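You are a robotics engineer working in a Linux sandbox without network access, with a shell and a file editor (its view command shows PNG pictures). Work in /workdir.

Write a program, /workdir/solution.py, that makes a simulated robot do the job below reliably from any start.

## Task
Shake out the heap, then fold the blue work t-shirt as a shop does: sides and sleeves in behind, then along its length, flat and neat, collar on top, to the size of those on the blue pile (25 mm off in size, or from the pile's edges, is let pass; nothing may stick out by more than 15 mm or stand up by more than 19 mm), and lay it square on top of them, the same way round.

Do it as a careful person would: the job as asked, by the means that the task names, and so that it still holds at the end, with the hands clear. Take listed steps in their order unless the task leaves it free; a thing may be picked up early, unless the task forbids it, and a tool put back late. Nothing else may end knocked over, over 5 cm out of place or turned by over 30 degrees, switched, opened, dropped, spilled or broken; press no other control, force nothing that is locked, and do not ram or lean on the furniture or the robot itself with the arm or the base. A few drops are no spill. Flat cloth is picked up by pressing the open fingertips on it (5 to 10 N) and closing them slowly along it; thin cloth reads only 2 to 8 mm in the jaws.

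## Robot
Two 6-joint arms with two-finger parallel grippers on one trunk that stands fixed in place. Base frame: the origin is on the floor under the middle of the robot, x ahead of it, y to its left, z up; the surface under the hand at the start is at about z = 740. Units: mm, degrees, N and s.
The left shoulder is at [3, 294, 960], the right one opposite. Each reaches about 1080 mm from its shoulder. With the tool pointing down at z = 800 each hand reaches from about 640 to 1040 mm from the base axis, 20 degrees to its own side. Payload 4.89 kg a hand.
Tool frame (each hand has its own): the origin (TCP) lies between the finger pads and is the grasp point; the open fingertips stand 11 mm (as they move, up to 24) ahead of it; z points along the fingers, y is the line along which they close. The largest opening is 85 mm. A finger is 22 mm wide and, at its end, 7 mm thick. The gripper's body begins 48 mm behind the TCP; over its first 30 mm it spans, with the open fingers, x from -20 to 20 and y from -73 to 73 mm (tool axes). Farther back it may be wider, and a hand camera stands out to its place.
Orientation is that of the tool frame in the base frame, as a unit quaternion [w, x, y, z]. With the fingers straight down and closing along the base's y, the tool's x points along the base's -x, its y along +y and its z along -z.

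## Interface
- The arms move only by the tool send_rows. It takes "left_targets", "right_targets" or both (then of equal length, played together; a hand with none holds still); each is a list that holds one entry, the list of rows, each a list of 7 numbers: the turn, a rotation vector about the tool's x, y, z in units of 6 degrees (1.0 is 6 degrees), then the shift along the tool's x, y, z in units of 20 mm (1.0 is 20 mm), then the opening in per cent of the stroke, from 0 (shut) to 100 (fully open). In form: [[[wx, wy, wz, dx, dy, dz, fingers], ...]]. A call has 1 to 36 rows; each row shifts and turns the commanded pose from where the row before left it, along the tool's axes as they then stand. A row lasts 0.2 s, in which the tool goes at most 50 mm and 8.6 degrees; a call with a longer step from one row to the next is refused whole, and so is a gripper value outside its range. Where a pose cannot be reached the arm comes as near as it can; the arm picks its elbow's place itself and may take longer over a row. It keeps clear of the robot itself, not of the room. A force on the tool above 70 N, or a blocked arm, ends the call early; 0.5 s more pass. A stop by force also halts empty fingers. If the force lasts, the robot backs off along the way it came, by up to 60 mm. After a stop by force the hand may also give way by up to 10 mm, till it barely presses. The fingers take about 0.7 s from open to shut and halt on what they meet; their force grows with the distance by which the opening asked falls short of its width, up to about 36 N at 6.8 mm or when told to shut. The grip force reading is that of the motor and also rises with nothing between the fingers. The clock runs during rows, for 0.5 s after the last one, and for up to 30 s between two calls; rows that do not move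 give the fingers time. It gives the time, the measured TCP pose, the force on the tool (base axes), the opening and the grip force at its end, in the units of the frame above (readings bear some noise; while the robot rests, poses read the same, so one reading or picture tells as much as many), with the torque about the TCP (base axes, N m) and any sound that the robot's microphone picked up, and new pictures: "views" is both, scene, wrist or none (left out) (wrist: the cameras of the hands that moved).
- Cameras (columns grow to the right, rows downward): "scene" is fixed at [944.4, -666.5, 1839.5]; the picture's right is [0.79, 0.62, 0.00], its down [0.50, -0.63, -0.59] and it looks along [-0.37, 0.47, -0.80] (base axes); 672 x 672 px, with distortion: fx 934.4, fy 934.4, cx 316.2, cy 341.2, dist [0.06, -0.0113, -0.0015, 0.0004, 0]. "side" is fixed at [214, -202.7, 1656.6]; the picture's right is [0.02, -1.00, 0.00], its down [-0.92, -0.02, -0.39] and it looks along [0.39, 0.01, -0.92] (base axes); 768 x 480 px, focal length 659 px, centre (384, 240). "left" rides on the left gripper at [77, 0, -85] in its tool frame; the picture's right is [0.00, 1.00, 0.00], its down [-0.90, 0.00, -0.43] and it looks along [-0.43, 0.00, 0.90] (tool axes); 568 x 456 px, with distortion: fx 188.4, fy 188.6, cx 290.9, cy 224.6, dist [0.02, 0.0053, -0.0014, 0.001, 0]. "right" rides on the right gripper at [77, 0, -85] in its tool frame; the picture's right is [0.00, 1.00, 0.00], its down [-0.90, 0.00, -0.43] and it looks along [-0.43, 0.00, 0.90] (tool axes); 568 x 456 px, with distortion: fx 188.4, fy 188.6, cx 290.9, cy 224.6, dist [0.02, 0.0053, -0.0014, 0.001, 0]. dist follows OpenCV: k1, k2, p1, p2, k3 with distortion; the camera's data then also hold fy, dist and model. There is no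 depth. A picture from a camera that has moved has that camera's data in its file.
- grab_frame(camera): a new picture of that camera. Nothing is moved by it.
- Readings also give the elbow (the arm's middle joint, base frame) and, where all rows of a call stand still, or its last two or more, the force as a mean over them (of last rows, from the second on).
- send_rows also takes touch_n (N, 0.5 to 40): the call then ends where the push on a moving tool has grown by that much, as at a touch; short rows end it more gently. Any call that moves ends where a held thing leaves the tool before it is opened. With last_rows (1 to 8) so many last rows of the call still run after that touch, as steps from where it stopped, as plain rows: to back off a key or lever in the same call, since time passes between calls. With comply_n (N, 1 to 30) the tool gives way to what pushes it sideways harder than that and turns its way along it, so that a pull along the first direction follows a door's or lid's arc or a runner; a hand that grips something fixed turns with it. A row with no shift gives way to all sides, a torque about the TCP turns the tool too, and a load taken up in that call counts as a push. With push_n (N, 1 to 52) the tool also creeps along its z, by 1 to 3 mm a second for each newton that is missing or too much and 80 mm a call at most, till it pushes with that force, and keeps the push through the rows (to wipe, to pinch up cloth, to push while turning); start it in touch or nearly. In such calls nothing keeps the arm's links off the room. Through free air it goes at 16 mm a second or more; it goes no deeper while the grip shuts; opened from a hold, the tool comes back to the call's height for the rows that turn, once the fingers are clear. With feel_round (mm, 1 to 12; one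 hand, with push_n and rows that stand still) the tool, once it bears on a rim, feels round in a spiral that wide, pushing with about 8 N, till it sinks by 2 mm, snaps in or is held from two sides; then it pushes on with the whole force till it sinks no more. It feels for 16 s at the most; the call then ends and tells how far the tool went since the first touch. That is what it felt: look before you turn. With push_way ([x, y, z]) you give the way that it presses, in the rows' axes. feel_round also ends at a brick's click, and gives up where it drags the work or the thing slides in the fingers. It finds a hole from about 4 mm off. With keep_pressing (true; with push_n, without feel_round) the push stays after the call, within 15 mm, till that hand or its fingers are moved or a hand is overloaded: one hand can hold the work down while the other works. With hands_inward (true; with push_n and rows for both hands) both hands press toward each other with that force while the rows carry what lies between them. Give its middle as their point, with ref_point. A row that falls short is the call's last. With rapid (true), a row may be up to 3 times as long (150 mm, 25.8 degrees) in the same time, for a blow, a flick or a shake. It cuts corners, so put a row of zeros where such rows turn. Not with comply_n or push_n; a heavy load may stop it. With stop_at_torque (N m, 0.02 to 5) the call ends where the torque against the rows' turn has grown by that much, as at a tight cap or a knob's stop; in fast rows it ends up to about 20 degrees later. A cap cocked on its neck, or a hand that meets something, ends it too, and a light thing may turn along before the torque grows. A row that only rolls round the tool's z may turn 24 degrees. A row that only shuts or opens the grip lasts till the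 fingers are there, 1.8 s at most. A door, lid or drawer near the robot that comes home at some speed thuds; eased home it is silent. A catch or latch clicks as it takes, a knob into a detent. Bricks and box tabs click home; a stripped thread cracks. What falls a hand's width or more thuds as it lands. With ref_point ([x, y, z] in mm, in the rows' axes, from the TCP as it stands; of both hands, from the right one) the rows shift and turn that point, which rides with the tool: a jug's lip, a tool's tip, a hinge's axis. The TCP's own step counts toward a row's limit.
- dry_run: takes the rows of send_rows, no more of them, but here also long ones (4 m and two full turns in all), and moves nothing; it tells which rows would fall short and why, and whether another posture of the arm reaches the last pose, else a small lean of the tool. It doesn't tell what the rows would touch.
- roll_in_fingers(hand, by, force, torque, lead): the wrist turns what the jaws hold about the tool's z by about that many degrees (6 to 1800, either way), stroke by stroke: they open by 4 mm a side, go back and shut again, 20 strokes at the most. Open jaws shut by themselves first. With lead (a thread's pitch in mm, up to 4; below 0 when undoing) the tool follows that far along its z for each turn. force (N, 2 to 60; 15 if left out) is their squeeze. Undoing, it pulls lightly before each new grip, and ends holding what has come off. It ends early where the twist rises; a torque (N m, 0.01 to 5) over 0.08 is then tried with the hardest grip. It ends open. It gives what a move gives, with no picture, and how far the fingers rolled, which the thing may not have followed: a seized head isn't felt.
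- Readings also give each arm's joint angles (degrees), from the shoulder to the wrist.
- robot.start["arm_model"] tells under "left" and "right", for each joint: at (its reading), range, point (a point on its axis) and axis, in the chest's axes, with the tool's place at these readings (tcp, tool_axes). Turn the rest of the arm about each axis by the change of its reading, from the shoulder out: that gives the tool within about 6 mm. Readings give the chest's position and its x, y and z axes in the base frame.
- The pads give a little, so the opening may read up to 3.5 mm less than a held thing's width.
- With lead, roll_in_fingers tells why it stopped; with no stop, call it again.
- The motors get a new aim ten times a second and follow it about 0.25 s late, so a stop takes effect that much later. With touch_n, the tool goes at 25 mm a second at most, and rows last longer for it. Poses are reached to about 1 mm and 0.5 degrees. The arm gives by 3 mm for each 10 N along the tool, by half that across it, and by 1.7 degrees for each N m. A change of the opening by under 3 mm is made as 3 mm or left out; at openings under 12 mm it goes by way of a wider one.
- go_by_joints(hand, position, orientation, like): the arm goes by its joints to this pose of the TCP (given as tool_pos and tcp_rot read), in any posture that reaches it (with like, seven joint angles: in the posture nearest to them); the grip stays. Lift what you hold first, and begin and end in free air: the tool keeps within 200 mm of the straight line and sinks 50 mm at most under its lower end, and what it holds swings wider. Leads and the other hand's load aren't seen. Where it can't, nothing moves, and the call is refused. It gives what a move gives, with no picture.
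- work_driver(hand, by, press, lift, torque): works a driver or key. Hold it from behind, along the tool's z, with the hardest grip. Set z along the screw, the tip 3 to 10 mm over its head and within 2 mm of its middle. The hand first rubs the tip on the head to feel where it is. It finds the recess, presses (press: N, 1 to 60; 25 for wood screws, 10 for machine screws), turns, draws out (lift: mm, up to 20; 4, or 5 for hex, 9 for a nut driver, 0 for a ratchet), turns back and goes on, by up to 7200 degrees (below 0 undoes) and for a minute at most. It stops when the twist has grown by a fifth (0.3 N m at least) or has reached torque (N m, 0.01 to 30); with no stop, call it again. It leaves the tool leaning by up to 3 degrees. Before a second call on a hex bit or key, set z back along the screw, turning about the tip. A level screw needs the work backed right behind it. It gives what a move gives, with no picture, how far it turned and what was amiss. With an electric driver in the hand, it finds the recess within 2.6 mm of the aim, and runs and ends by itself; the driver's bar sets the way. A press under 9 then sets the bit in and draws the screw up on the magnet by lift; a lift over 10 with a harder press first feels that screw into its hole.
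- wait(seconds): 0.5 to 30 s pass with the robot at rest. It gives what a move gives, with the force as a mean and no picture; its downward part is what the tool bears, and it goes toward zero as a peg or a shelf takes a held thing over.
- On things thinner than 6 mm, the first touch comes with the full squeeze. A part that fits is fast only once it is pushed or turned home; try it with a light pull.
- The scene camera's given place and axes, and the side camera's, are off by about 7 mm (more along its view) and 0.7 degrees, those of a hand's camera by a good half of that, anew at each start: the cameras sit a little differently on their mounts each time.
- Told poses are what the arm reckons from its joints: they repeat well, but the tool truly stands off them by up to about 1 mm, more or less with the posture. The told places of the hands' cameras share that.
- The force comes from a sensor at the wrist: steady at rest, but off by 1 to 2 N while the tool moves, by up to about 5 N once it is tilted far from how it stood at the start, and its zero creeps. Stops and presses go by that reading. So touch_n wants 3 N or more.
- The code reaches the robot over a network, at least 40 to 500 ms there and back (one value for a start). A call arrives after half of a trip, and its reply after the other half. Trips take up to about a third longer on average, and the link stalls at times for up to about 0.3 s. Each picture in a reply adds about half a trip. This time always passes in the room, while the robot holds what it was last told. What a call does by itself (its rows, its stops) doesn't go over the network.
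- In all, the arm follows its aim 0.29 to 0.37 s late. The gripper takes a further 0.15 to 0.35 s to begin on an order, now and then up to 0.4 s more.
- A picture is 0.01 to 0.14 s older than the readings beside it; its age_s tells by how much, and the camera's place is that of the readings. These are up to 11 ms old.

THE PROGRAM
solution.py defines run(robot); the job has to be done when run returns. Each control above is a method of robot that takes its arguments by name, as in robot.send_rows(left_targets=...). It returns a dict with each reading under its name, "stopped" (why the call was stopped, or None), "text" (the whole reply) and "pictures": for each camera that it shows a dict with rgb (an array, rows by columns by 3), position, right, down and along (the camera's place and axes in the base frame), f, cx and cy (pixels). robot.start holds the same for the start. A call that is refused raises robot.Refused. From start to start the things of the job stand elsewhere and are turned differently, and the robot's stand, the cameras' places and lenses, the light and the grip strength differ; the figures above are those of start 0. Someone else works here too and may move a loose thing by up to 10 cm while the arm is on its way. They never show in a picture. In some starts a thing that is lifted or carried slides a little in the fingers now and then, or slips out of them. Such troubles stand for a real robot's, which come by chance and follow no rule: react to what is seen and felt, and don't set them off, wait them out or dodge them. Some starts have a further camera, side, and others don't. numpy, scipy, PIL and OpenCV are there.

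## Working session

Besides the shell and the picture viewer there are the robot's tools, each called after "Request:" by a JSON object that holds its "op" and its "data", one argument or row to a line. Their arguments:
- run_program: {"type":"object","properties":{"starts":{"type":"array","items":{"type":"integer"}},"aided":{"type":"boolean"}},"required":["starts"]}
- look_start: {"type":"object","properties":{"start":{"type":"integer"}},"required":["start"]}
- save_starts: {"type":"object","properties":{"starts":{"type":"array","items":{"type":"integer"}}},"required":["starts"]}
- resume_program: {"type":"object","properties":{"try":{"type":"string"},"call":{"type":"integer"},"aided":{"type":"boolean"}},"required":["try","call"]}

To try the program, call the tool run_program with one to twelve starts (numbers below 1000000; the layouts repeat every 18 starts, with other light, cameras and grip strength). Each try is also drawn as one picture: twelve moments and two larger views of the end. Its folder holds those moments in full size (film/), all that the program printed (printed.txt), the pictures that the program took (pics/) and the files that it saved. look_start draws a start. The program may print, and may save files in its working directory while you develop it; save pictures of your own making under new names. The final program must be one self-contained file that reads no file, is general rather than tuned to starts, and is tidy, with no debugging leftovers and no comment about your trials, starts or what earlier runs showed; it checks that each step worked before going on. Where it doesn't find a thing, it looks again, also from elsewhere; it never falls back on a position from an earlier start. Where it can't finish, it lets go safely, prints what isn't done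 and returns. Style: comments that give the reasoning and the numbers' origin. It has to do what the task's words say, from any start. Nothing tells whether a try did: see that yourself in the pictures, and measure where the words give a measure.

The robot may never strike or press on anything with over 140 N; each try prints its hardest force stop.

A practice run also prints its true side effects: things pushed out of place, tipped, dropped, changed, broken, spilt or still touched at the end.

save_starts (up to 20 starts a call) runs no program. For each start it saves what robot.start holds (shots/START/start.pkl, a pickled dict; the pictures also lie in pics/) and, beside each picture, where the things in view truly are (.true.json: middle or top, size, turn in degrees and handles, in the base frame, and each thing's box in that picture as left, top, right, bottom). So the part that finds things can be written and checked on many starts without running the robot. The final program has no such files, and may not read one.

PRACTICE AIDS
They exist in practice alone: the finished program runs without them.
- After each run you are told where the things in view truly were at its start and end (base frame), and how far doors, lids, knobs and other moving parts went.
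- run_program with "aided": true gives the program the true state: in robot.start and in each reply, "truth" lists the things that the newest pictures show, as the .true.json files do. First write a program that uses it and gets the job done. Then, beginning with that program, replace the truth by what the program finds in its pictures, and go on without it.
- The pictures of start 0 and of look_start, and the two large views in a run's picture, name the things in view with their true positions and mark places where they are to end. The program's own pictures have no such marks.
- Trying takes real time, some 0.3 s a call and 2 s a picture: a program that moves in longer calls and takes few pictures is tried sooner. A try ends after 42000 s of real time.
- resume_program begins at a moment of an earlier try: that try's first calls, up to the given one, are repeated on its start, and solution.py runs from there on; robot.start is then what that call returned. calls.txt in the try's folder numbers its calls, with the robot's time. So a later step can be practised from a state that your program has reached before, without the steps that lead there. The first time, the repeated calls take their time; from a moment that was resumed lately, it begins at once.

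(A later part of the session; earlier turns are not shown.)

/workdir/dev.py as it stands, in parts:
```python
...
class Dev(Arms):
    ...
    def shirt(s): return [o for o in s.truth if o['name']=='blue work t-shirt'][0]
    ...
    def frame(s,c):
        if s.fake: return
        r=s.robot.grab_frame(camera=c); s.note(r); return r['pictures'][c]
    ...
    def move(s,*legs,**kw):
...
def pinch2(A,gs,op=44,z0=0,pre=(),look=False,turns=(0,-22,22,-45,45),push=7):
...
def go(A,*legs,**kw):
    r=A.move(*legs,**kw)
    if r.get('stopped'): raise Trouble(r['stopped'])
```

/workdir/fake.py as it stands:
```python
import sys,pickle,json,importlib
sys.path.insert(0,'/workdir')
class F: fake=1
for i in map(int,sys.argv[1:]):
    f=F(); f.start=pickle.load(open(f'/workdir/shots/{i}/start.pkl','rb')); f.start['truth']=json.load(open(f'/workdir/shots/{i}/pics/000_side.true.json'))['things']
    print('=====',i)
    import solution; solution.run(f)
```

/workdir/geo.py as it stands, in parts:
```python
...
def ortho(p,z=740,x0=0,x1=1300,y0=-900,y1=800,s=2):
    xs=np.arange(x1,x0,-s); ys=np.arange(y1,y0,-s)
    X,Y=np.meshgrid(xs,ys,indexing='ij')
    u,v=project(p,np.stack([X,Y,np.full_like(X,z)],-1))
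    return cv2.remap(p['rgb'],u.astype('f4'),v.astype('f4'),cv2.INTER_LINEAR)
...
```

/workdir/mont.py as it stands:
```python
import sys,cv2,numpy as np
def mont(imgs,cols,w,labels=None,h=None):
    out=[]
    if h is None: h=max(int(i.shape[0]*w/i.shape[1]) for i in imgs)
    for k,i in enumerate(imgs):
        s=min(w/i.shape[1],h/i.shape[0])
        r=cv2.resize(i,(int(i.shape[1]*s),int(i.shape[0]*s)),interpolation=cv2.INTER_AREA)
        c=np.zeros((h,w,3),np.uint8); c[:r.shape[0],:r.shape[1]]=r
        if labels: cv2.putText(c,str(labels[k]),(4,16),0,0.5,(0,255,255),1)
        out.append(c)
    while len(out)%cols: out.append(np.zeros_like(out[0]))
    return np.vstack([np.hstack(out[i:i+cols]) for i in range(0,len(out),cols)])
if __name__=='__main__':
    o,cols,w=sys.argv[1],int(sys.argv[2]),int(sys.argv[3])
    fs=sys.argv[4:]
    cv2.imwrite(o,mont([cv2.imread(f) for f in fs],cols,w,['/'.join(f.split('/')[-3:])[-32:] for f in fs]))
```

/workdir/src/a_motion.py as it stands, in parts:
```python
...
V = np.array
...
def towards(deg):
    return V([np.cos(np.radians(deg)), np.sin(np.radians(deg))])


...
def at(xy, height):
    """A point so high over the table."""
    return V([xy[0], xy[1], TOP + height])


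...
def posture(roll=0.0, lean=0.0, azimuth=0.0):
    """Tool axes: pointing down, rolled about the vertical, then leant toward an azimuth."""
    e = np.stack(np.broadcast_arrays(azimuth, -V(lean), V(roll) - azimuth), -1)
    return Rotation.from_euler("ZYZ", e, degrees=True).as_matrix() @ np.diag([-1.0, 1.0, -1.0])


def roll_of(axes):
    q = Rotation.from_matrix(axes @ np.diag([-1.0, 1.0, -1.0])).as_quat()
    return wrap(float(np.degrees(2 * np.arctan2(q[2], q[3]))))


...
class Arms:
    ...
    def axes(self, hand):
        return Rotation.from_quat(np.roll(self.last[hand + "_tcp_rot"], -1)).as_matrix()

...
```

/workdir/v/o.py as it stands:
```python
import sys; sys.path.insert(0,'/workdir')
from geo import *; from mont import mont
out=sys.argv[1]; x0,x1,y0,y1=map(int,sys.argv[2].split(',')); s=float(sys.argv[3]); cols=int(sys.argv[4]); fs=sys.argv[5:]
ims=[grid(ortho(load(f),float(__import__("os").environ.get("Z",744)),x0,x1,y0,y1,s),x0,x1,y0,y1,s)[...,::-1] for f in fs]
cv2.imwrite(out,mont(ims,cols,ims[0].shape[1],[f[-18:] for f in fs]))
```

```bash
cd /workdir && cat > solution.py <<'EOF'
import sys; sys.path.insert(0,'/workdir')
from dev import *
def run(robot):
    A=Dev(robot); print('start',time.strftime('%T')); fake=A.fake
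    A.corner=X0,YL=(322,500)
    if fake:
        A.move(dict(left=dict(p=V([800,300,900.])),right=dict(p=V([800,-100,900.]))),dict(left=dict(p=V([998,350,770.])),right=dict(p=V([1001,-99,772.]))))
    a=V([1.,0]); u=V([0,1.])
    def pair(m,z,w,ang=90,roll=None,**k):
        d=towards(ang)*w; r={} if roll is None else dict(roll=roll)
        return dict(left=dict(p=at(m+d,z),**r),right=dict(p=at(m-d,z),**r),**k)
    def both(**k): return dict(left=k,right=k)
    def lookpose(x,yl,yr,z): return dict(left=dict(p=at((x,yl),z),axes=posture()),right=dict(p=at((x,yr),z),axes=posture()))
    go(A,dict(both(open=50),rows=4),pair(V([990,125]),110,225),lookpose(620,300,-100,450),look=True)
    t=A.shirt(); C=V(t['own_corners'])[:,:2]; N=V(t['neck'][:2])
    if fake: C=V([[1016,-97],[1010,378.]]); N=V([377,137.])
    hem=C[0]+(C[1]-C[0])*(97/475)-a*22; sh=N-u*140+a*45
    pinch2(A,dict(right=(hem,-90),left=(sh,-90)),op=44,z0=-1,turns=(0,),look=True)
    w=np.linalg.norm(hem-sh)/2+1; m=(hem+sh)/2
    rl,rr=roll_of(A.axes('left')),roll_of(A.axes('right')); print(rl,rr,w)
    xn=X0+60; yc=YL-55-w
    def P(m,z,ang,**k):
        l=pair(m,z,w,180-ang,**k); l['left']['roll']=rl-ang; l['right']['roll']=rr-ang; return l
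    go(A,P(m,60,0,step=20),P(m+u*60-a*30,180,8,step=30),P(V([660,130]),330,30,step=30),P(V([560,yc]),480,60,step=30),P(V([xn+71,yc]),570,90,step=25),dict(left={},rows=6),look=True); A.frame('side'); A.frame('scene')
    go(A,P(V([xn+71,yc]),24+490,90,step=20),P(V([xn+296,yc]),24+265,90,step=25),look=True); A.frame('scene')
    go(A,P(V([xn+45,yc]),24+25,90,step=25),P(V([xn+20,yc]),24+6,90,step=15),look=True); A.frame('side')
    go(A,dict(both(open=45),rows=4),P(V([xn,yc]),60,90,step=20),P(V([xn,yc]),140,90),lookpose(600,300,-50,450),look=True); A.frame('side'); A.frame('scene')
    print('end',time.strftime('%T'))
EOF
python3 fake.py 3
```

```text
===== 3
start 22:00:55
-- rows 14 {'room': 44, 'limits': 41, 'arms': 240} cpu 0.04 maxlean {'left': 24, 'right': 24}
-- rows 18 {'room': 46, 'limits': 41, 'arms': 249} cpu 0.03 maxlean {'left': 24, 'right': 24}
   grip right [992.8   0. ] roll,lean,turn [ 0. 36.  0.] cost 16.1
   grip left [422.  -3.] roll,lean,turn [0. 0. 0.] cost 0.0
-- rows 15 {'room': 48, 'limits': 44, 'arms': 38} cpu 0.03 maxlean {'left': 0, 'right': 36}
0.0 0.0 286.3913104043177
-- rows 44 {'room': 66, 'limits': 39, 'arms': 50} cpu 0.07 maxlean {'left': 0, 'right': 36}
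-- rows 17 {'room': 43, 'limits': 138, 'arms': 331} cpu 0.03 maxlean {'left': 48, 'right': 12}
-- rows 18 {'room': 46, 'limits': 43, 'arms': 340} cpu 0.03 maxlean {'left': 43, 'right': 12}
-- rows 20 {'room': 67, 'limits': 38, 'arms': 206} cpu 0.03 maxlean {'left': 0, 'right': 12}
end 22:00:56
```

Request:
{"op": "resume_program", "data": {
  "try": "010_start3",
  "call": 32,
  "aided": true
}}

```text
start 3: the program ran to its end; ended at 132 s after 14 calls; force stops 0; side effects: none; picture: runs/014_start3/film.png
truly, at the start (base frame, mm): blue work t-shirt middle [557.0, 41.0, 780.0], its own corners (two of the hem, then the upper outer ends) [[440.0, 61.0, 742.0], [570.0, 59.0, 742.0], [445.0, -54.0, 741.0], [490.0, 117.0, 741.0]], the middle of its top edge [687.0, 3.0, 745.0], 13% lying open; folded blue work t-shirt middle [555.0, -354.0, 769.0], turned -89.0 degrees; folded blue work t-shirt middle [561.0, -361.0, 749.0], turned -92.0 degrees
truly, at the end (base frame, mm): blue work t-shirt middle [529.0, 204.0, 752.0], its own corners (two of the hem, then the upper outer ends) [[487.0, -87.0, 742.0], [515.0, -66.0, 753.0], [460.0, 335.0, 745.0], [580.0, 381.0, 764.0]], the middle of its top edge [524.0, 509.0, 742.0], 46% lying open
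918281247558525 0.2412450310139036 294.12541821432706
-- rows 45 {'room': 54, 'limits': 23, 'arms': 43} cpu 0.08 maxlean {'left': 0, 'right': 48}
   real 122.1 clock 117.0  
   left is [ 457.1  444.2 1305.8] err [ 4.1 -0.8 -4.2] F [0.2, -0.7, -1.2] w 4.0 10.7
   right is [ 456.1 -144.6 1307.1] err [ 3.1 -1.3 -2.9] F [0.8, 0.7, -1.0] w 4.0 8.9
   truth [[434, -105, 1195], [471, -86, 929], [485, 340, 805], [395, 364, 1089]] neck [468.0, 485.0, 1156.0] open 0.16 top 1299.0
   truth [[435, -105, 1194], [476, -85, 929], [477, 339, 804], [395, 364, 1089]] neck [466.0, 485.0, 1156.0] open 0.16 top 1299.0
   truth [[436, -105, 1194], [479, -85, 929], [474, 339, 804], [396, 364, 1089]] neck [466.0, 485.0, 1156.0] open 0.15 top 1299.0
-- rows 17 {'room': 45, 'limits': 122, 'arms': 406} cpu 0.04 maxlean {'left': 48, 'right': 12}
   real 44.5 clock 121.4  
   left is [ 677.7  444.1 1029.2] err [-0.3 -0.9  0.2] F [-1.9, 0.7, -3.2] w 4.0 10.7
   right is [ 679.2 -145.2 1029.1] err [ 1.2 -1.9  0.1] F [0.7, 0.3, -0.2] w 4.0 8.8
   truth [[647, -103, 922], [555, -69, 751], [489, 333, 748], [638, 376, 812]] neck [690.0, 495.0, 900.0] open 0.34 top 1026.0
   truth [[646, -103, 922], [555, -69, 751], [489, 333, 748], [630, 378, 814]] neck [691.0, 495.0, 899.0] open 0.33 top 1026.0
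-- rows 18 {'room': 48, 'limits': 43, 'arms': 370} cpu 0.04 maxlean {'left': 43, 'right': 12}
   real 69.3 clock 125.9  
   left is [402.6 444.9 771.2] err [ 0.6 -0.1  1.2] F [1.2, 0.2, 3.4] w 4.0 11.5
   right is [ 402.3 -143.7  770.4] err [ 0.3 -0.4  0.4] F [2.3, 0.7, 2.9] w 4.0 9.5
   truth [[486, -89, 741], [514, -67, 753], [460, 335, 745], [576, 381, 767]] neck [517.0, 504.0, 744.0] open 0.45 top 780.0
   truth [[485, -89, 741], [514, -67, 753], [460, 335, 745], [576, 381, 767]] neck [517.0, 504.0, 744.0] open 0.45 top 780.0
-- rows 20 {'room': 68, 'limits': 38, 'arms': 206} cpu 0.04 maxlean {'left': 1, 'right': 12}
   real 34.4 clock 131.3  
   left is [ 600.6  301.5 1189.3] err [ 0.6  1.5 -0.7] F [-0.1, -0.3, -0.1] w 45.1 0.1
   right is [ 600.   -50.2 1188.5] err [ 0.  -0.2 -1.5] F [-0.4, -0.1, 0.2] w 44.8 0.2
   truth [[487, -87, 742], [515, -66, 753], [460, 335, 745], [580, 381, 764]] neck [524.0, 509.0, 742.0] open 0.46 top 780.0
   truth [[487, -87, 742], [515, -66, 753], [460, 335, 745], [580, 381, 764]] neck [524.0, 509.0, 742.0] open 0.46 top 780.0
   truth [[487, -87, 742], [515, -66, 753], [460, 335, 745], [580, 381, 764]] neck [524.0, 509.0, 742.0] open 0.46 top 780.0
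end 22:14:47
```

View /workdir/runs/014_start3/film.png

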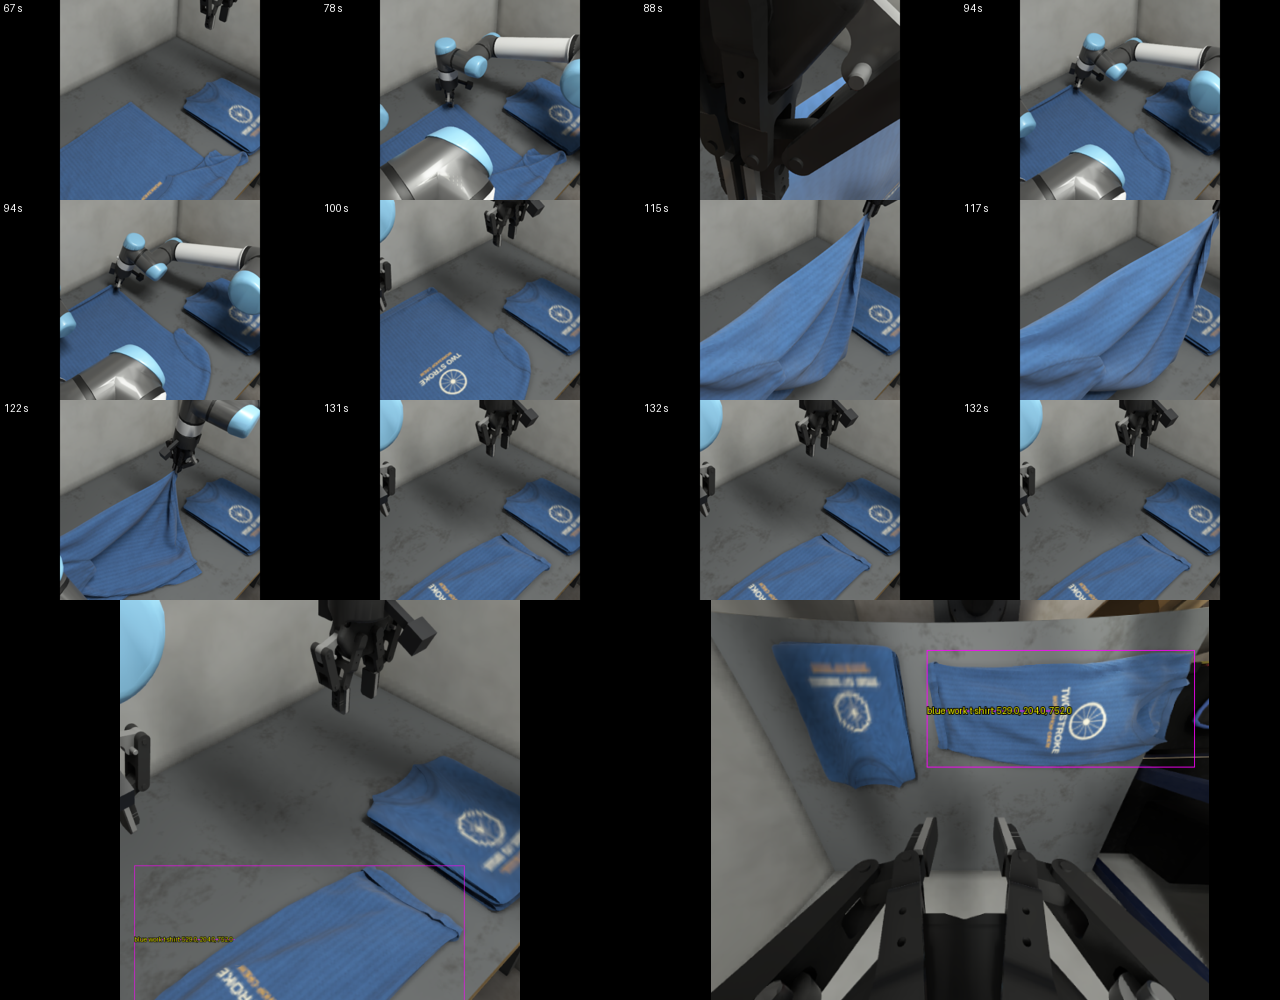

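```bash
cd /workdir; ls runs/014_start3/pics; head -30 runs/014_start3/printed.txt; cat runs/014_start3/calls.txt | tail -15
```

```text
046_scene.json
046_scene.png
047_left.json
047_left.png
047_right.json
047_right.png
049_left.json
049_left.png
049_right.json
049_right.png
050_left.json
050_left.png
050_right.json
050_right.png
054_left.json
054_left.png
054_right.json
054_right.png
055_side.json
055_side.png
056_scene.json
056_scene.png
057_left.json
057_left.png
057_right.json
057_right.png
058_scene.json
058_scene.png
059_left.json
059_left.png
059_right.json
059_right.png
060_side.json
060_side.png
061_left.json
061_left.png
061_right.json
061_right.png
063_side.json
063_side.png
064_scene.json
064_scene.png
start 22:08:00
-- rows 18 {'room': 45, 'limits': 41, 'arms': 238} cpu 0.06 maxlean {'left': 36, 'right': 24}
   real 72.4 clock 99.9  
   left is [ 619.   301.7 1187.4] err [-1.   1.7 -2.6] F [0.3, -0.3, -0.1] w 50.9 0.0
   right is [ 619.6  -97.4 1188.4] err [-0.4  2.6 -1.6] F [-0.4, 0.1, 0.6] w 49.9 0.1
   truth [[1031, -75, 752], [1026, 365, 753], [560, 383, 745], [574, -105, 741]] neck [377.0, 137.0, 742.0] open 0.91 top 784.0
   grip right [1008.    14.9] roll,lean,turn [ 0. 36.  0.] cost 137.5
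   grip left [422.  -3.] roll,lean,turn [0. 0. 0.] cost 0.0
-- rows 15 {'room': 48, 'limits': 3, 'arms': 33} cpu 0.03 maxlean {'left': 0, 'right': 36}
   real 13.2 clock 103.9  
   left is [421.9  -3.1 766. ] err [-0.1 -0.1  1. ] F [0.4, 0.1, 0.7] w 44.8 0.0
   right is [994.2  16.6 767.5] err [-0.8  1.7  1.4] F [-0.2, 0.7, 3.2] w 44.0 0.2
   truth [[1029, -73, 752], [1026, 365, 753], [560, 383, 745], [574, -105, 741]] neck [377.0, 137.0, 742.0] open 0.91 top 784.0
   close real 39.2 clock 106.6 None [('right', array([997.1,  16.5, 768.6]), [1.4, 0.7, 8.9], 4.5, 10.2), ('left', array([423. ,  -3. , 766.4]), [-0.5, 0.5, 9.9], 4.0, 11.2)]
   truth [[1033, -51, 751], [1023, 348, 756], [560, 383, 745], [575, -105, 741]] neck [378.0, 121.0, 742.0] open 0.87 top 784.0
0.22918281247558525 0.2412450310139036 294.12541821432706
-- rows 45 {'room': 54, 'limits': 23, 'arms': 43} cpu 0.08 maxlean {'left': 0, 'right': 48}
   real 122.1 clock 117.0  
   left is [ 457.1  444.2 1305.8] err [ 4.1 -0.8 -4.2] F [0.2, -0.7, -1.2] w 4.0 10.7
   right is [ 456.1 -144.6 1307.1] err [ 3.1 -1.3 -2.9] F [0.8, 0.7, -1.0] w 4.0 8.9
   truth [[434, -105, 1195], [471, -86, 929], [485, 340, 805], [395, 364, 1089]] neck [468.0, 485.0, 1156.0] open 0.16 top 1299.0
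   truth [[435, -105, 1194], [476, -85, 929], [477, 339, 804], [395, 364, 1089]] neck [466.0, 485.0, 1156.0] open 0.16 top 1299.0
   truth [[436, -105, 1194], [479, -85, 929], [474, 339, 804], [396, 364, 1089]] neck [466.0, 485.0, 1156.0] open 0.15 top 1299.0
-- rows 17 {'room': 45, 'limits': 122, 'arms': 406} cpu 0.04 maxlean {'left': 48, 'right': 12}
   real 44.5 clock 121.4  
   left is [ 677.7  444.1 1029.2] err [-0.3 -0.9  0.2] F [-1.9, 0.7, -3.2] w 4.0 10.7
   right is [ 679.2 -145.2 1029.1] err [ 1.2 -1.9  0.1] F [0.7, 0.3, -0.2] w 4.0 8.8
   truth [[647, -103, 922], [555, -69, 751], [489, 333, 748], [638, 376, 812]] neck [690.0, 495.0, 900.0] open 0.34 top 1026.0
   truth [[646, -103, 922], [555, -69, 751], [489, 333, 748], [630, 378, 814]] neck [691.0, 495.0, 899.0] open 0.33 top 1026.0
-- rows 18 {'room': 48, 'limits': 43, 'arms': 370} cpu 0.04 maxlean {'left': 43, 'right': 12}
32 93.8 s grab_frame
33 99.9 s send_rows
34 103.9 s send_rows
35 106.6 s send_rows
36 114.6 s send_rows
37 117.0 s send_rows
38 117.2 s grab_frame
39 117.3 s grab_frame
40 121.4 s send_rows
41 121.5 s grab_frame
42 125.9 s send_rows
43 126.0 s grab_frame
44 131.3 s send_rows
45 131.4 s grab_frame
46 131.5 s grab_frame
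```

```bash
cd /workdir && python3 v/o.py v/a.png 280,1100,-550,620 1.6 2 runs/014_start3/pics/047_left.png runs/014_start3/pics/047_right.png runs/014_start3/pics/061_left.png runs/014_start3/pics/061_right.png && python3 mont.py v/b.png 3 600 runs/014_start3/pics/055_side.png runs/014_start3/pics/056_scene.png runs/014_start3/pics/058_scene.png runs/014_start3/pics/060_side.png runs/014_start3/pics/063_side.png runs/014_start3/pics/064_scene.png
```

```text
(no output)
```

View /workdir/v/a.png

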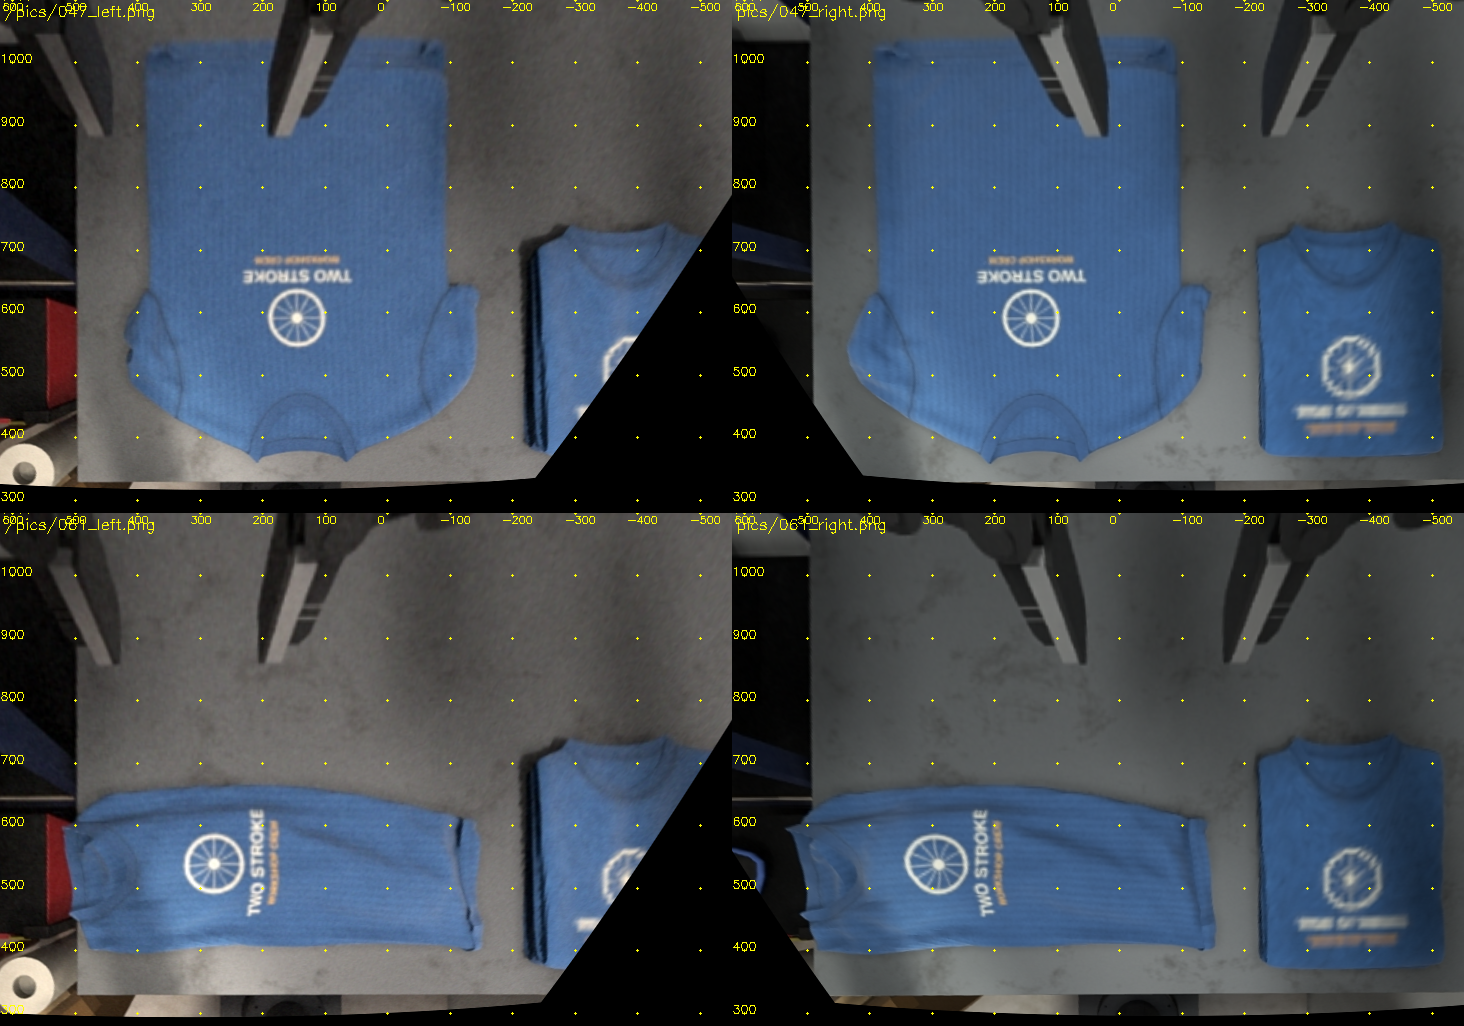

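View /workdir/v/b.png

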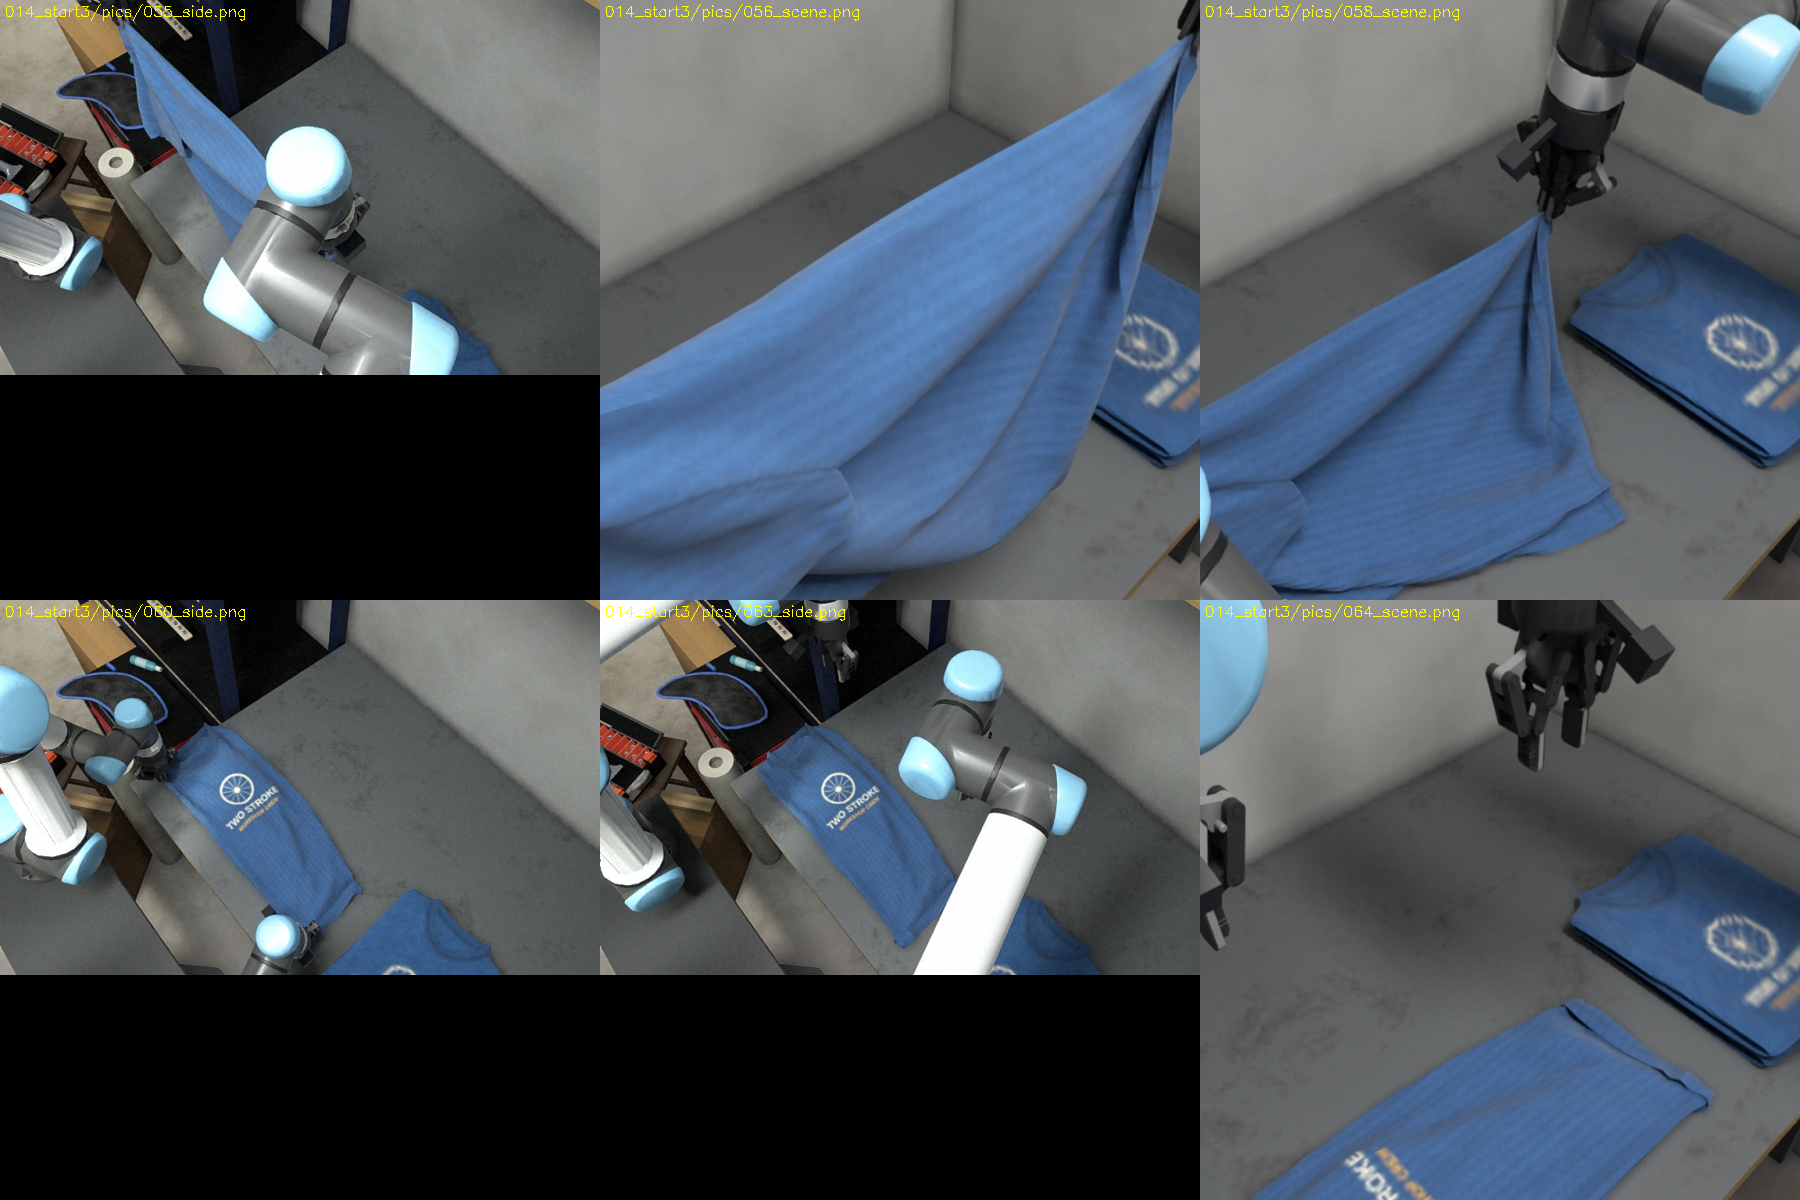

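```bash
cd /workdir && cat > solution.py <<'EOF'
import sys; sys.path.insert(0,'/workdir')
from dev import *
def run(robot):
    A=Dev(robot); print('start',time.strftime('%T')); fake=A.fake
    A.corner=X0,YL=(322,500)
    if fake:
        A.move(dict(left=dict(p=V([800,300,900.])),right=dict(p=V([800,-100,900.]))),dict(left=dict(p=V([998,350,770.])),right=dict(p=V([1001,-99,772.]))))
    a=V([1.,0]); u=V([0,1.])
    def pair(m,z,w,ang=90,roll=None,**k):
        d=towards(ang)*w; r={} if roll is None else dict(roll=roll)
        return dict(left=dict(p=at(m+d,z),**r),right=dict(p=at(m-d,z),**r),**k)
    def both(**k): return dict(left=k,right=k)
    def lookpose(x,yl,yr,z): return dict(left=dict(p=at((x,yl),z),axes=posture()),right=dict(p=at((x,yr),z),axes=posture()))
    go(A,dict(both(open=50),rows=4),pair(V([980,125]),110,225),dict(left=dict(p=at((600,200),200)),right=dict(p=at((950,-90),120))))
    hem=V([1002.,-4]); sh=V([424.,-9])
    pinch2(A,dict(right=(hem,-90),left=(sh,-90)),op=44,z0=-1,turns=(0,))
    w=np.linalg.norm(hem-sh)/2+6; m=(hem+sh)/2
    rl,rr=roll_of(A.axes('left')),roll_of(A.axes('right')); print(rl,rr,w)
    xn=X0+70; yc=YL-80-w
    def P(m,z,ang,axes=None,**k):
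        l=pair(m,z,w,180-ang,**k); l['left']['roll']=rl-ang; l['right']['roll']=rr-ang
        if axes is not None: l['left']['axes']=l['right']['axes']=axes
        return l
    go(A,P(m,60,0,step=20),P(m+u*60-a*30,180,8,step=30),P(V([660,130]),330,30,step=35),P(V([560,yc]),480,60,step=35),P(V([xn+85,yc]),550,90,step=25),dict(left={},rows=4))
    go(A,P(V([xn+85,yc]),24+490,90,step=20),P(V([xn+295,yc]),24+285,90,step=30),P(V([xn+245,yc]),24+270,90,step=25),P(V([xn+20,yc]),24+30,90,step=30),P(V([xn,yc]),24+6,90,step=15))
    go(A,dict(both(open=45),rows=4),P(V([xn-20,yc]),60,90,step=20),P(V([xn-20,yc]),140,90),lookpose(600,300,-50,450),look=True); A.frame('side')
    # length fold
    if fake: near,far,top=392,675,492
    else:
        from geo import ortho
        pic=A.last['pictures']['left']; im=ortho(pic,750,300,800,-200,600,1).astype(float)
        b=(im[...,2]-im[...,0])/(im[...,2]+im[...,0]+1)>0.2
        top=A.shirt()['neck'][1]+8
        col=b[:,int(600-(top-378))]; idx=np.nonzero(col)[0]; far,near=800-idx[0],800-idx[-1]
    print('strip',near,far,top)
    y=top-378
    pinch2(A,dict(right=(V([far-20,y]),-90),left=(V([near+20,y]),-90)),op=50,z0=2,turns=(0,),look=True)
    w=(far-near)/2-20+2; m=V([(far+near)/2,y])
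    rl,rr=roll_of(A.axes('left')),roll_of(A.axes('right')); print(rl,rr,w)
    pc=V([555.,-354]); H=39+24
    go(A,P(m,60,0,step=20),P(m,250,0,step=35),P(m-u*60,470,25,step=35),P(V([720,-250]),490,75,step=35),P(V([770,-354]),H+410,90,step=20),dict(left={},rows=5),look=True); A.frame('side'); A.frame('scene')
    go(A,P(V([700,-354]),H+340,90,step=20),P(V([560,-354]),H+190,90,step=30)); A.frame('scene')
    go(A,P(V([420,-354]),H+45,90,step=30),P(V([378,-354]),H+14,90,step=15)); A.frame('scene')
    go(A,dict(both(open=45),rows=4),P(V([360,-354]),H+50,90,step=15),P(V([350,-354]),H+120,90),lookpose(560,-100,-450,400),look=True); A.frame('side'); A.frame('scene')
    print('end',time.strftime('%T'))
EOF
python3 fake.py 3
```

```text
===== 3
start 22:32:45
-- rows 14 {'room': 44, 'limits': 41, 'arms': 240} cpu 0.05 maxlean {'left': 24, 'right': 24}
-- rows 15 {'room': 46, 'limits': 41, 'arms': 262} cpu 0.04 maxlean {'left': 24, 'right': 24}
   grip right [1002.   -4.] roll,lean,turn [ 0. 36.  0.] cost 40.4
   grip left [424.  -9.] roll,lean,turn [0. 0. 0.] cost 0.0
-- rows 11 {'room': 48, 'limits': 31, 'arms': 33} cpu 0.02 maxlean {'left': 9, 'right': 36}
0.0 0.0 295.0108129465055
-- rows 41 {'room': 52, 'limits': 49, 'arms': 42} cpu 0.1 maxlean {'left': 0, 'right': 48}
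-- rows 30 {'room': 46, 'limits': 56, 'arms': 312} cpu 0.08 maxlean {'left': 36, 'right': 12}
-- rows 20 {'room': 70, 'limits': 50, 'arms': 206} cpu 0.05 maxlean {'left': 12, 'right': 0}
strip 392 675 492
   grip right [655 114] roll,lean,turn [0. 0. 0.] cost 0.0
   grip left [412 114] roll,lean,turn [0. 0. 0.] cost 0.0
-- rows 15 {'room': 75, 'limits': 101, 'arms': 58} cpu 0.03 maxlean {'left': 0, 'right': 0}
0.0 0.0 123.5
-- rows 40 {'room': 43, 'limits': 51, 'arms': 64} cpu 0.11 maxlean {'left': 48, 'right': 12}
-- rows 13 {'room': 43, 'limits': 67, 'arms': 121} cpu 0.04 maxlean {'left': 46, 'right': 12}
-- rows 12 {'room': 46, 'limits': 55, 'arms': 104} cpu 0.03 maxlean {'left': 21, 'right': 12}
-- rows 21 {'room': 37, 'limits': 54, 'arms': 99} cpu 0.04 maxlean {'left': 12, 'right': 12}
end 22:32:45
```

Request:
{"op": "resume_program", "data": {
  "try": "010_start3",
  "call": 32,
  "aided": true
}}

```text
start 3: the program ran to its end; ended at 158 s after 21 calls; force stops 0; side effects: none; picture: runs/015_start3/film.png
truly, at the start (base frame, mm): blue work t-shirt middle [557.0, 41.0, 780.0], its own corners (two of the hem, then the upper outer ends) [[440.0, 61.0, 742.0], [570.0, 59.0, 742.0], [445.0, -54.0, 741.0], [490.0, 117.0, 741.0]], the middle of its top edge [687.0, 3.0, 745.0], 13% lying open; folded blue work t-shirt middle [555.0, -354.0, 769.0], turned -89.0 degrees; folded blue work t-shirt middle [561.0, -361.0, 749.0], turned -92.0 degrees
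truly, at the end (base frame, mm): blue work t-shirt middle [530.0, -363.0, 789.0], its own corners (two of the hem, then the upper outer ends) [[642.0, -243.0, 792.0], [579.0, -568.0, 748.0], [642.0, -420.0, 787.0], [628.0, -332.0, 783.0]], the middle of its top edge [730.0, -365.0, 781.0], 35% lying open
82900914 126.5
-- rows 40 {'room': 40, 'limits': 55, 'arms': 68} cpu 0.05 maxlean {'left': 48, 'right': 12}
   real 325.2 clock 145.5  
   left is [ 771.1 -229.7 1205.4] err [ 1.1 -2.2 -7.6] F [-2.7, 2.4, -3.9] w 6.1 20.2
   right is [ 770.3 -479.7 1209.9] err [ 0.3  0.8 -3.1] F [1.1, 0.2, -0.1] w 6.4 8.7
   truth [[775, -256, 911], [755, -510, 899], [782, -412, 914], [771, -332, 926]] neck [786.0, -341.0, 834.0] open 0.09 top 1213.0
   truth [[775, -256, 911], [755, -510, 899], [782, -412, 914], [772, -331, 926]] neck [789.0, -341.0, 834.0] open 0.09 top 1213.0
   truth [[775, -256, 911], [756, -510, 898], [783, -412, 914], [773, -331, 926]] neck [789.0, -341.0, 834.0] open 0.09 top 1213.0
-- rows 13 {'room': 42, 'limits': 70, 'arms': 127} cpu 0.02 maxlean {'left': 45, 'right': 12}
   real 103.1 clock 149.1  
   left is [ 559.8 -227.7  993.3] err [-0.2 -0.2  0.3] F [-1.5, 0.9, -1.8] w 5.6 37.1
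   right is [ 558.8 -479.1  993.3] err [-1.2  1.4  0.3] F [1.1, 0.1, 0.2] w 6.4 7.9
   truth [[658, -243, 787], [611, -554, 750], [661, -414, 784], [638, -327, 780]] neck [744.0, -338.0, 769.0] open 0.22 top 990.0
   truth [[658, -243, 787], [612, -554, 750], [661, -414, 784], [638, -327, 780]] neck [744.0, -338.0, 769.0] open 0.22 top 990.0
-- rows 12 {'room': 45, 'limits': 55, 'arms': 109} cpu 0.02 maxlean {'left': 21, 'right': 12}
   real 132.0 clock 152.2  
   left is [ 379.1 -228.4  817.9] err [ 1.1 -0.9  0.9] F [1.0, 0.4, 1.7] w 5.6 36.5
   right is [ 378.5 -480.9  819.4] err [ 0.5 -0.4  2.4] F [2.4, -0.2, 2.1] w 6.4 8.6
   truth [[641, -243, 793], [578, -567, 750], [641, -420, 789], [628, -332, 783]] neck [730.0, -364.0, 781.0] open 0.35 top 817.0
   truth [[641, -243, 792], [578, -567, 750], [641, -420, 789], [628, -332, 783]] neck [730.0, -364.0, 781.0] open 0.35 top 817.0
-- rows 21 {'room': 37, 'limits': 55, 'arms': 100} cpu 0.03 maxlean {'left': 12, 'right': 12}
   real 113.8 clock 157.8  
   left is [ 562.  -100.5 1138.8] err [ 2.  -0.5 -1.2] F [-0.6, -0.2, 0.2] w 45.6 0.0
   right is [ 561.4 -450.7 1138.6] err [ 1.4 -0.7 -1.4] F [0.3, -0.3, 0.2] w 45.6 0.1
   truth [[642, -243, 792], [579, -568, 748], [642, -420, 787], [628, -332, 783]] neck [730.0, -365.0, 781.0] open 0.35 top 817.0
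   truth [[642, -243, 792], [579, -568, 748], [642, -420, 787], [628, -332, 783]] neck [730.0, -365.0, 781.0] open 0.35 top 817.0
   truth [[642, -243, 792], [579, -568, 748], [642, -420, 787], [628, -332, 783]] neck [730.0, -365.0, 781.0] open 0.35 top 817.0
end 23:02:12
```

View /workdir/runs/015_start3/film.png

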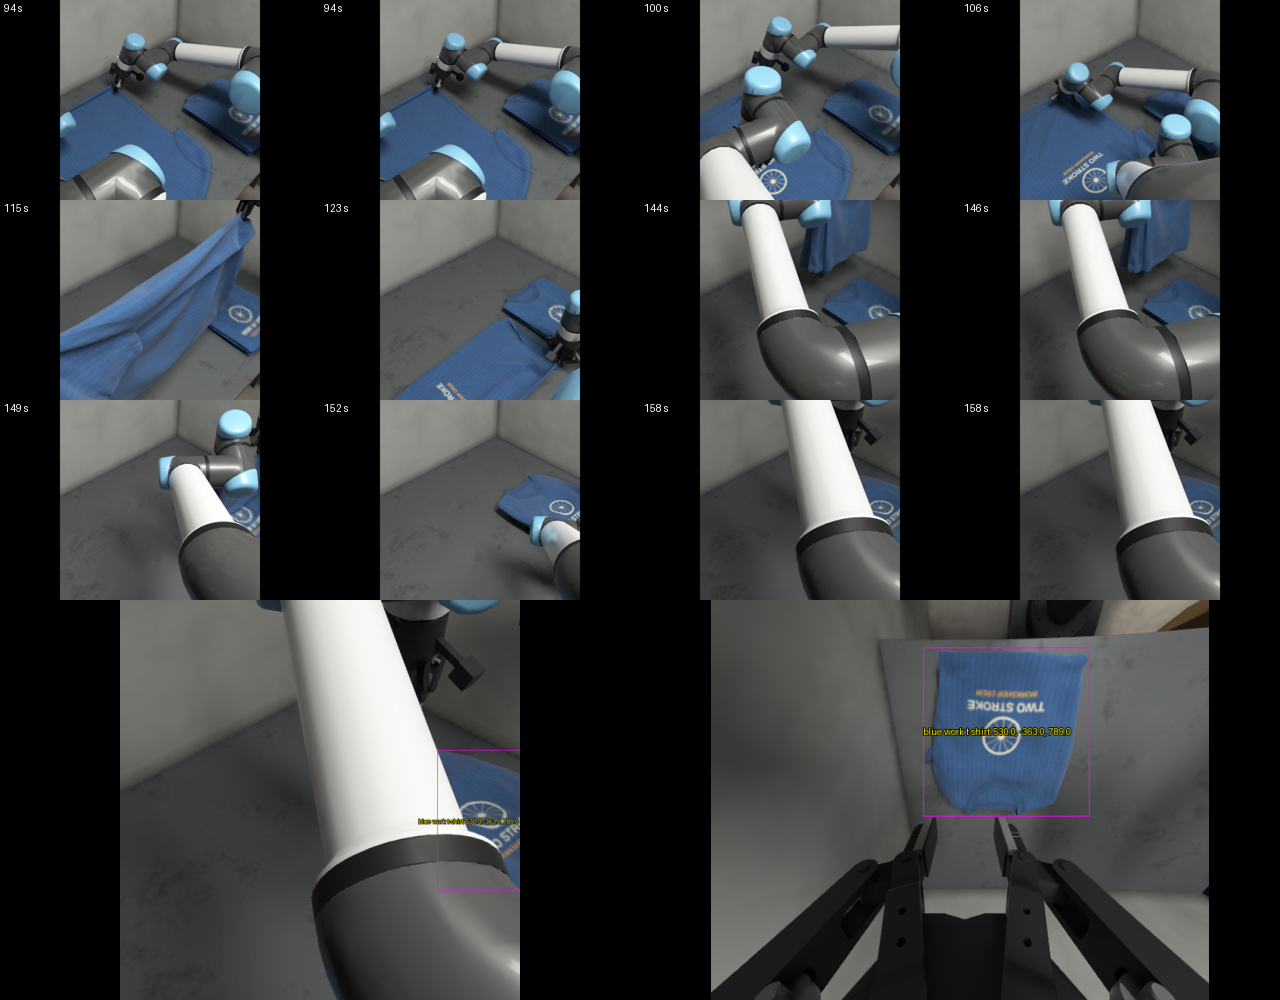

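```bash
cd /workdir && ls runs/015_start3/pics | grep png | tr '\n' ' '; head -36 runs/015_start3/printed.txt; cat runs/015_start3/calls.txt | tail -22
```

```text
047_scene.png 058_left.png 058_right.png 060_side.png 061_left.png 061_right.png 062_left.png 062_right.png 065_left.png 065_right.png 066_side.png 067_scene.png 069_scene.png 071_scene.png 072_left.png 072_right.png 073_side.png 074_scene.png start 22:33:22
-- rows 15 {'room': 45, 'limits': 41, 'arms': 255} cpu 0.04 maxlean {'left': 36, 'right': 24}
   real 147.0 clock 100.0  
   left is [600.  201.9 936.9] err [ 0.   1.9 -3.1] F [0.4, 0.1, -0.5] w 49.6 0.0
   right is [951.3 -88.9 858.9] err [ 1.3  1.1 -1.1] F [-0.1, -0.1, -0.8] w 49.9 0.1
   truth [[1024, -88, 746], [1025, 365, 753], [560, 383, 745], [574, -105, 741]] neck [377.0, 137.0, 742.0] open 0.91 top 784.0
   grip right [1002.   -4.] roll,lean,turn [ 0. 36.  0.] cost 40.4
   grip left [424.  -9.] roll,lean,turn [0. 0. 0.] cost 0.0
-- rows 13 {'room': 48, 'limits': 31, 'arms': 33} cpu 0.02 maxlean {'left': 10, 'right': 36}
   real 16.7 clock 103.3  
   left is [425.5 -10.4 765.6] err [ 1.5 -1.4  0.6] F [-0.5, 0.0, 0.9] w 44.8 0.0
   right is [989.   -4.2 767.2] err [-0.  -0.2  1.1] F [0.6, 1.6, 2.4] w 44.0 0.0
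   truth [[1024, -87, 747], [1025, 365, 753], [560, 383, 745], [574, -105, 741]] neck [377.0, 137.0, 742.0] open 0.91 top 784.0
   close real 78.0 clock 106.1 None [('right', array([991.7,  -3.3, 768.5]), [-0.8, 3.0, 7.4], 4.0, 36.7), ('left', array([425.9, -10.7, 766.4]), [-0.4, 1.5, 9.1], 4.0, 11.1)]
   truth [[1034, -62, 752], [1027, 348, 755], [560, 383, 745], [574, -105, 741]] neck [379.0, 123.0, 742.0] open 0.87 top 784.0
0.3437736457600238 0.0 295.0108129465055
-- rows 41 {'room': 54, 'limits': 46, 'arms': 41} cpu 0.08 maxlean {'left': 0, 'right': 48}
   real 337.3 clock 116.5  
   left is [ 479.5  420.2 1286.3] err [ 2.5  0.2 -3.7] F [0.3, -1.1, -1.1] w 4.0 11.5
   right is [ 480.5 -167.8 1287. ] err [ 3.5  2.2 -3. ] F [0.9, 1.1, -1.0] w 3.5 36.9
   truth [[454, -198, 1209], [505, -197, 908], [489, 313, 772], [422, 320, 1086]] neck [483.0, 460.0, 1124.0] open 0.1 top 1282.0
-- rows 30 {'room': 46, 'limits': 56, 'arms': 312} cpu 0.05 maxlean {'left': 36, 'right': 12}
   real 216.5 clock 123.2  
   left is [390.6 418.  772.3] err [-1.4 -2.   2.3] F [1.5, -1.3, 4.1] w 4.0 11.2
   right is [ 392.4 -169.6  772.4] err [0.4 0.4 2.4] F [2.5, 0.4, 7.9] w 3.5 37.1
   truth [[414, -198, 741], [584, -202, 742], [490, 310, 746], [555, 339, 746]] neck [519.0, 461.0, 742.0] open 0.55 top 769.0
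-- rows 20 {'room': 72, 'limits': 50, 'arms': 206} cpu 0.03 maxlean {'left': 12, 'right': 0}
   real 129.0 clock 129.8  
   left is [ 600.   299.8 1188.2] err [ 0.  -0.2 -1.8] F [-0.4, 0.2, -0.1] w 44.8 0.1
   right is [ 601.2  -50.6 1185.4] err [ 1.2 -0.6 -4.6] F [0.1, -0.2, -0.3] w 45.6 0.1
   truth [[421, -200, 742], [584, -202, 742], [490, 310, 746], [556, 339, 746]] neck [522.0, 461.0, 742.0] open 0.56 top 766.0
   truth [[421, -200, 742], [584, -202, 742], [490, 310, 746], [556, 339, 746]] neck [522.0, 461.0, 742.0] open 0.56 top 766.0
strip 385 674 469.0
   grip right [654.  91.] roll,lean,turn [0. 0. 0.] cost 0.0
   grip left [405.  91.] roll,lean,turn [0. 0. 0.] cost 0.0
-- rows 15 {'room': 75, 'limits': 106, 'arms': 60} cpu 0.02 maxlean {'left': 0, 'right': 0}
32 93.8 s grab_frame
33 100.0 s send_rows
34 103.3 s send_rows
35 106.1 s send_rows
36 114.9 s send_rows
37 116.5 s send_rows
38 123.2 s send_rows
39 129.8 s send_rows
40 129.9 s grab_frame
41 133.7 s send_rows
42 136.2 s send_rows
43 144.1 s send_rows
44 145.5 s send_rows
45 145.7 s grab_frame
46 145.8 s grab_frame
47 149.1 s send_rows
48 149.1 s grab_frame
49 152.2 s send_rows
50 152.3 s grab_frame
51 157.8 s send_rows
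52 157.9 s grab_frame
53 158.0 s grab_frame
```

```bash
cd /workdir && Z=748 python3 v/o.py v/a.png 300,800,-300,560 1.0 2 runs/015_start3/pics/058_left.png runs/015_start3/pics/058_right.png && Z=795 python3 v/o.py v/b.png 300,800,-620,-120 0.7 2 runs/015_start3/pics/072_left.png runs/015_start3/pics/072_right.png && python3 mont.py v/c.png 3 600 runs/015_start3/pics/06[67]_*.png runs/015_start3/pics/069_*.png runs/015_start3/pics/071*.png runs/015_start3/pics/07[34]*.png; sed -n 36,44p runs/015_start3/printed.txt
```

```text
-- rows 15 {'room': 75, 'limits': 106, 'arms': 60} cpu 0.02 maxlean {'left': 0, 'right': 0}
   real 18.2 clock 133.7  
   left is [405.7  90.3 767.1] err [ 0.7 -0.7  0.2] F [-0.3, 0.4, 0.5] w 49.9 0.6
   right is [654.7  91.6 767.9] err [0.7 0.6 1. ] F [0.7, 0.0, 1.2] w 50.4 0.6
   truth [[421, -200, 742], [584, -202, 742], [490, 310, 746], [556, 339, 746]] neck [522.0, 461.0, 742.0] open 0.56 top 766.0
   close real 96.3 clock 136.2 None [('right', array([655.4,  91.8, 768.9]), [-0.2, -0.6, 9.4], 7.7, 12.7), ('left', array([406.1,  89.6, 768.8]), [0.4, 0.0, 10.0], 6.7, 24.2)]
   truth [[420, -185, 742], [590, -183, 742], [489, 293, 745], [558, 318, 745]] neck [523.0, 440.0, 742.0] open 0.53 top 773.0
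0.11459152082900914 -0.11459152082900914 126.5
-- rows 40 {'room': 40, 'limits': 55, 'arms': 68} cpu 0.05 maxlean {'left': 48, 'right': 12}
```

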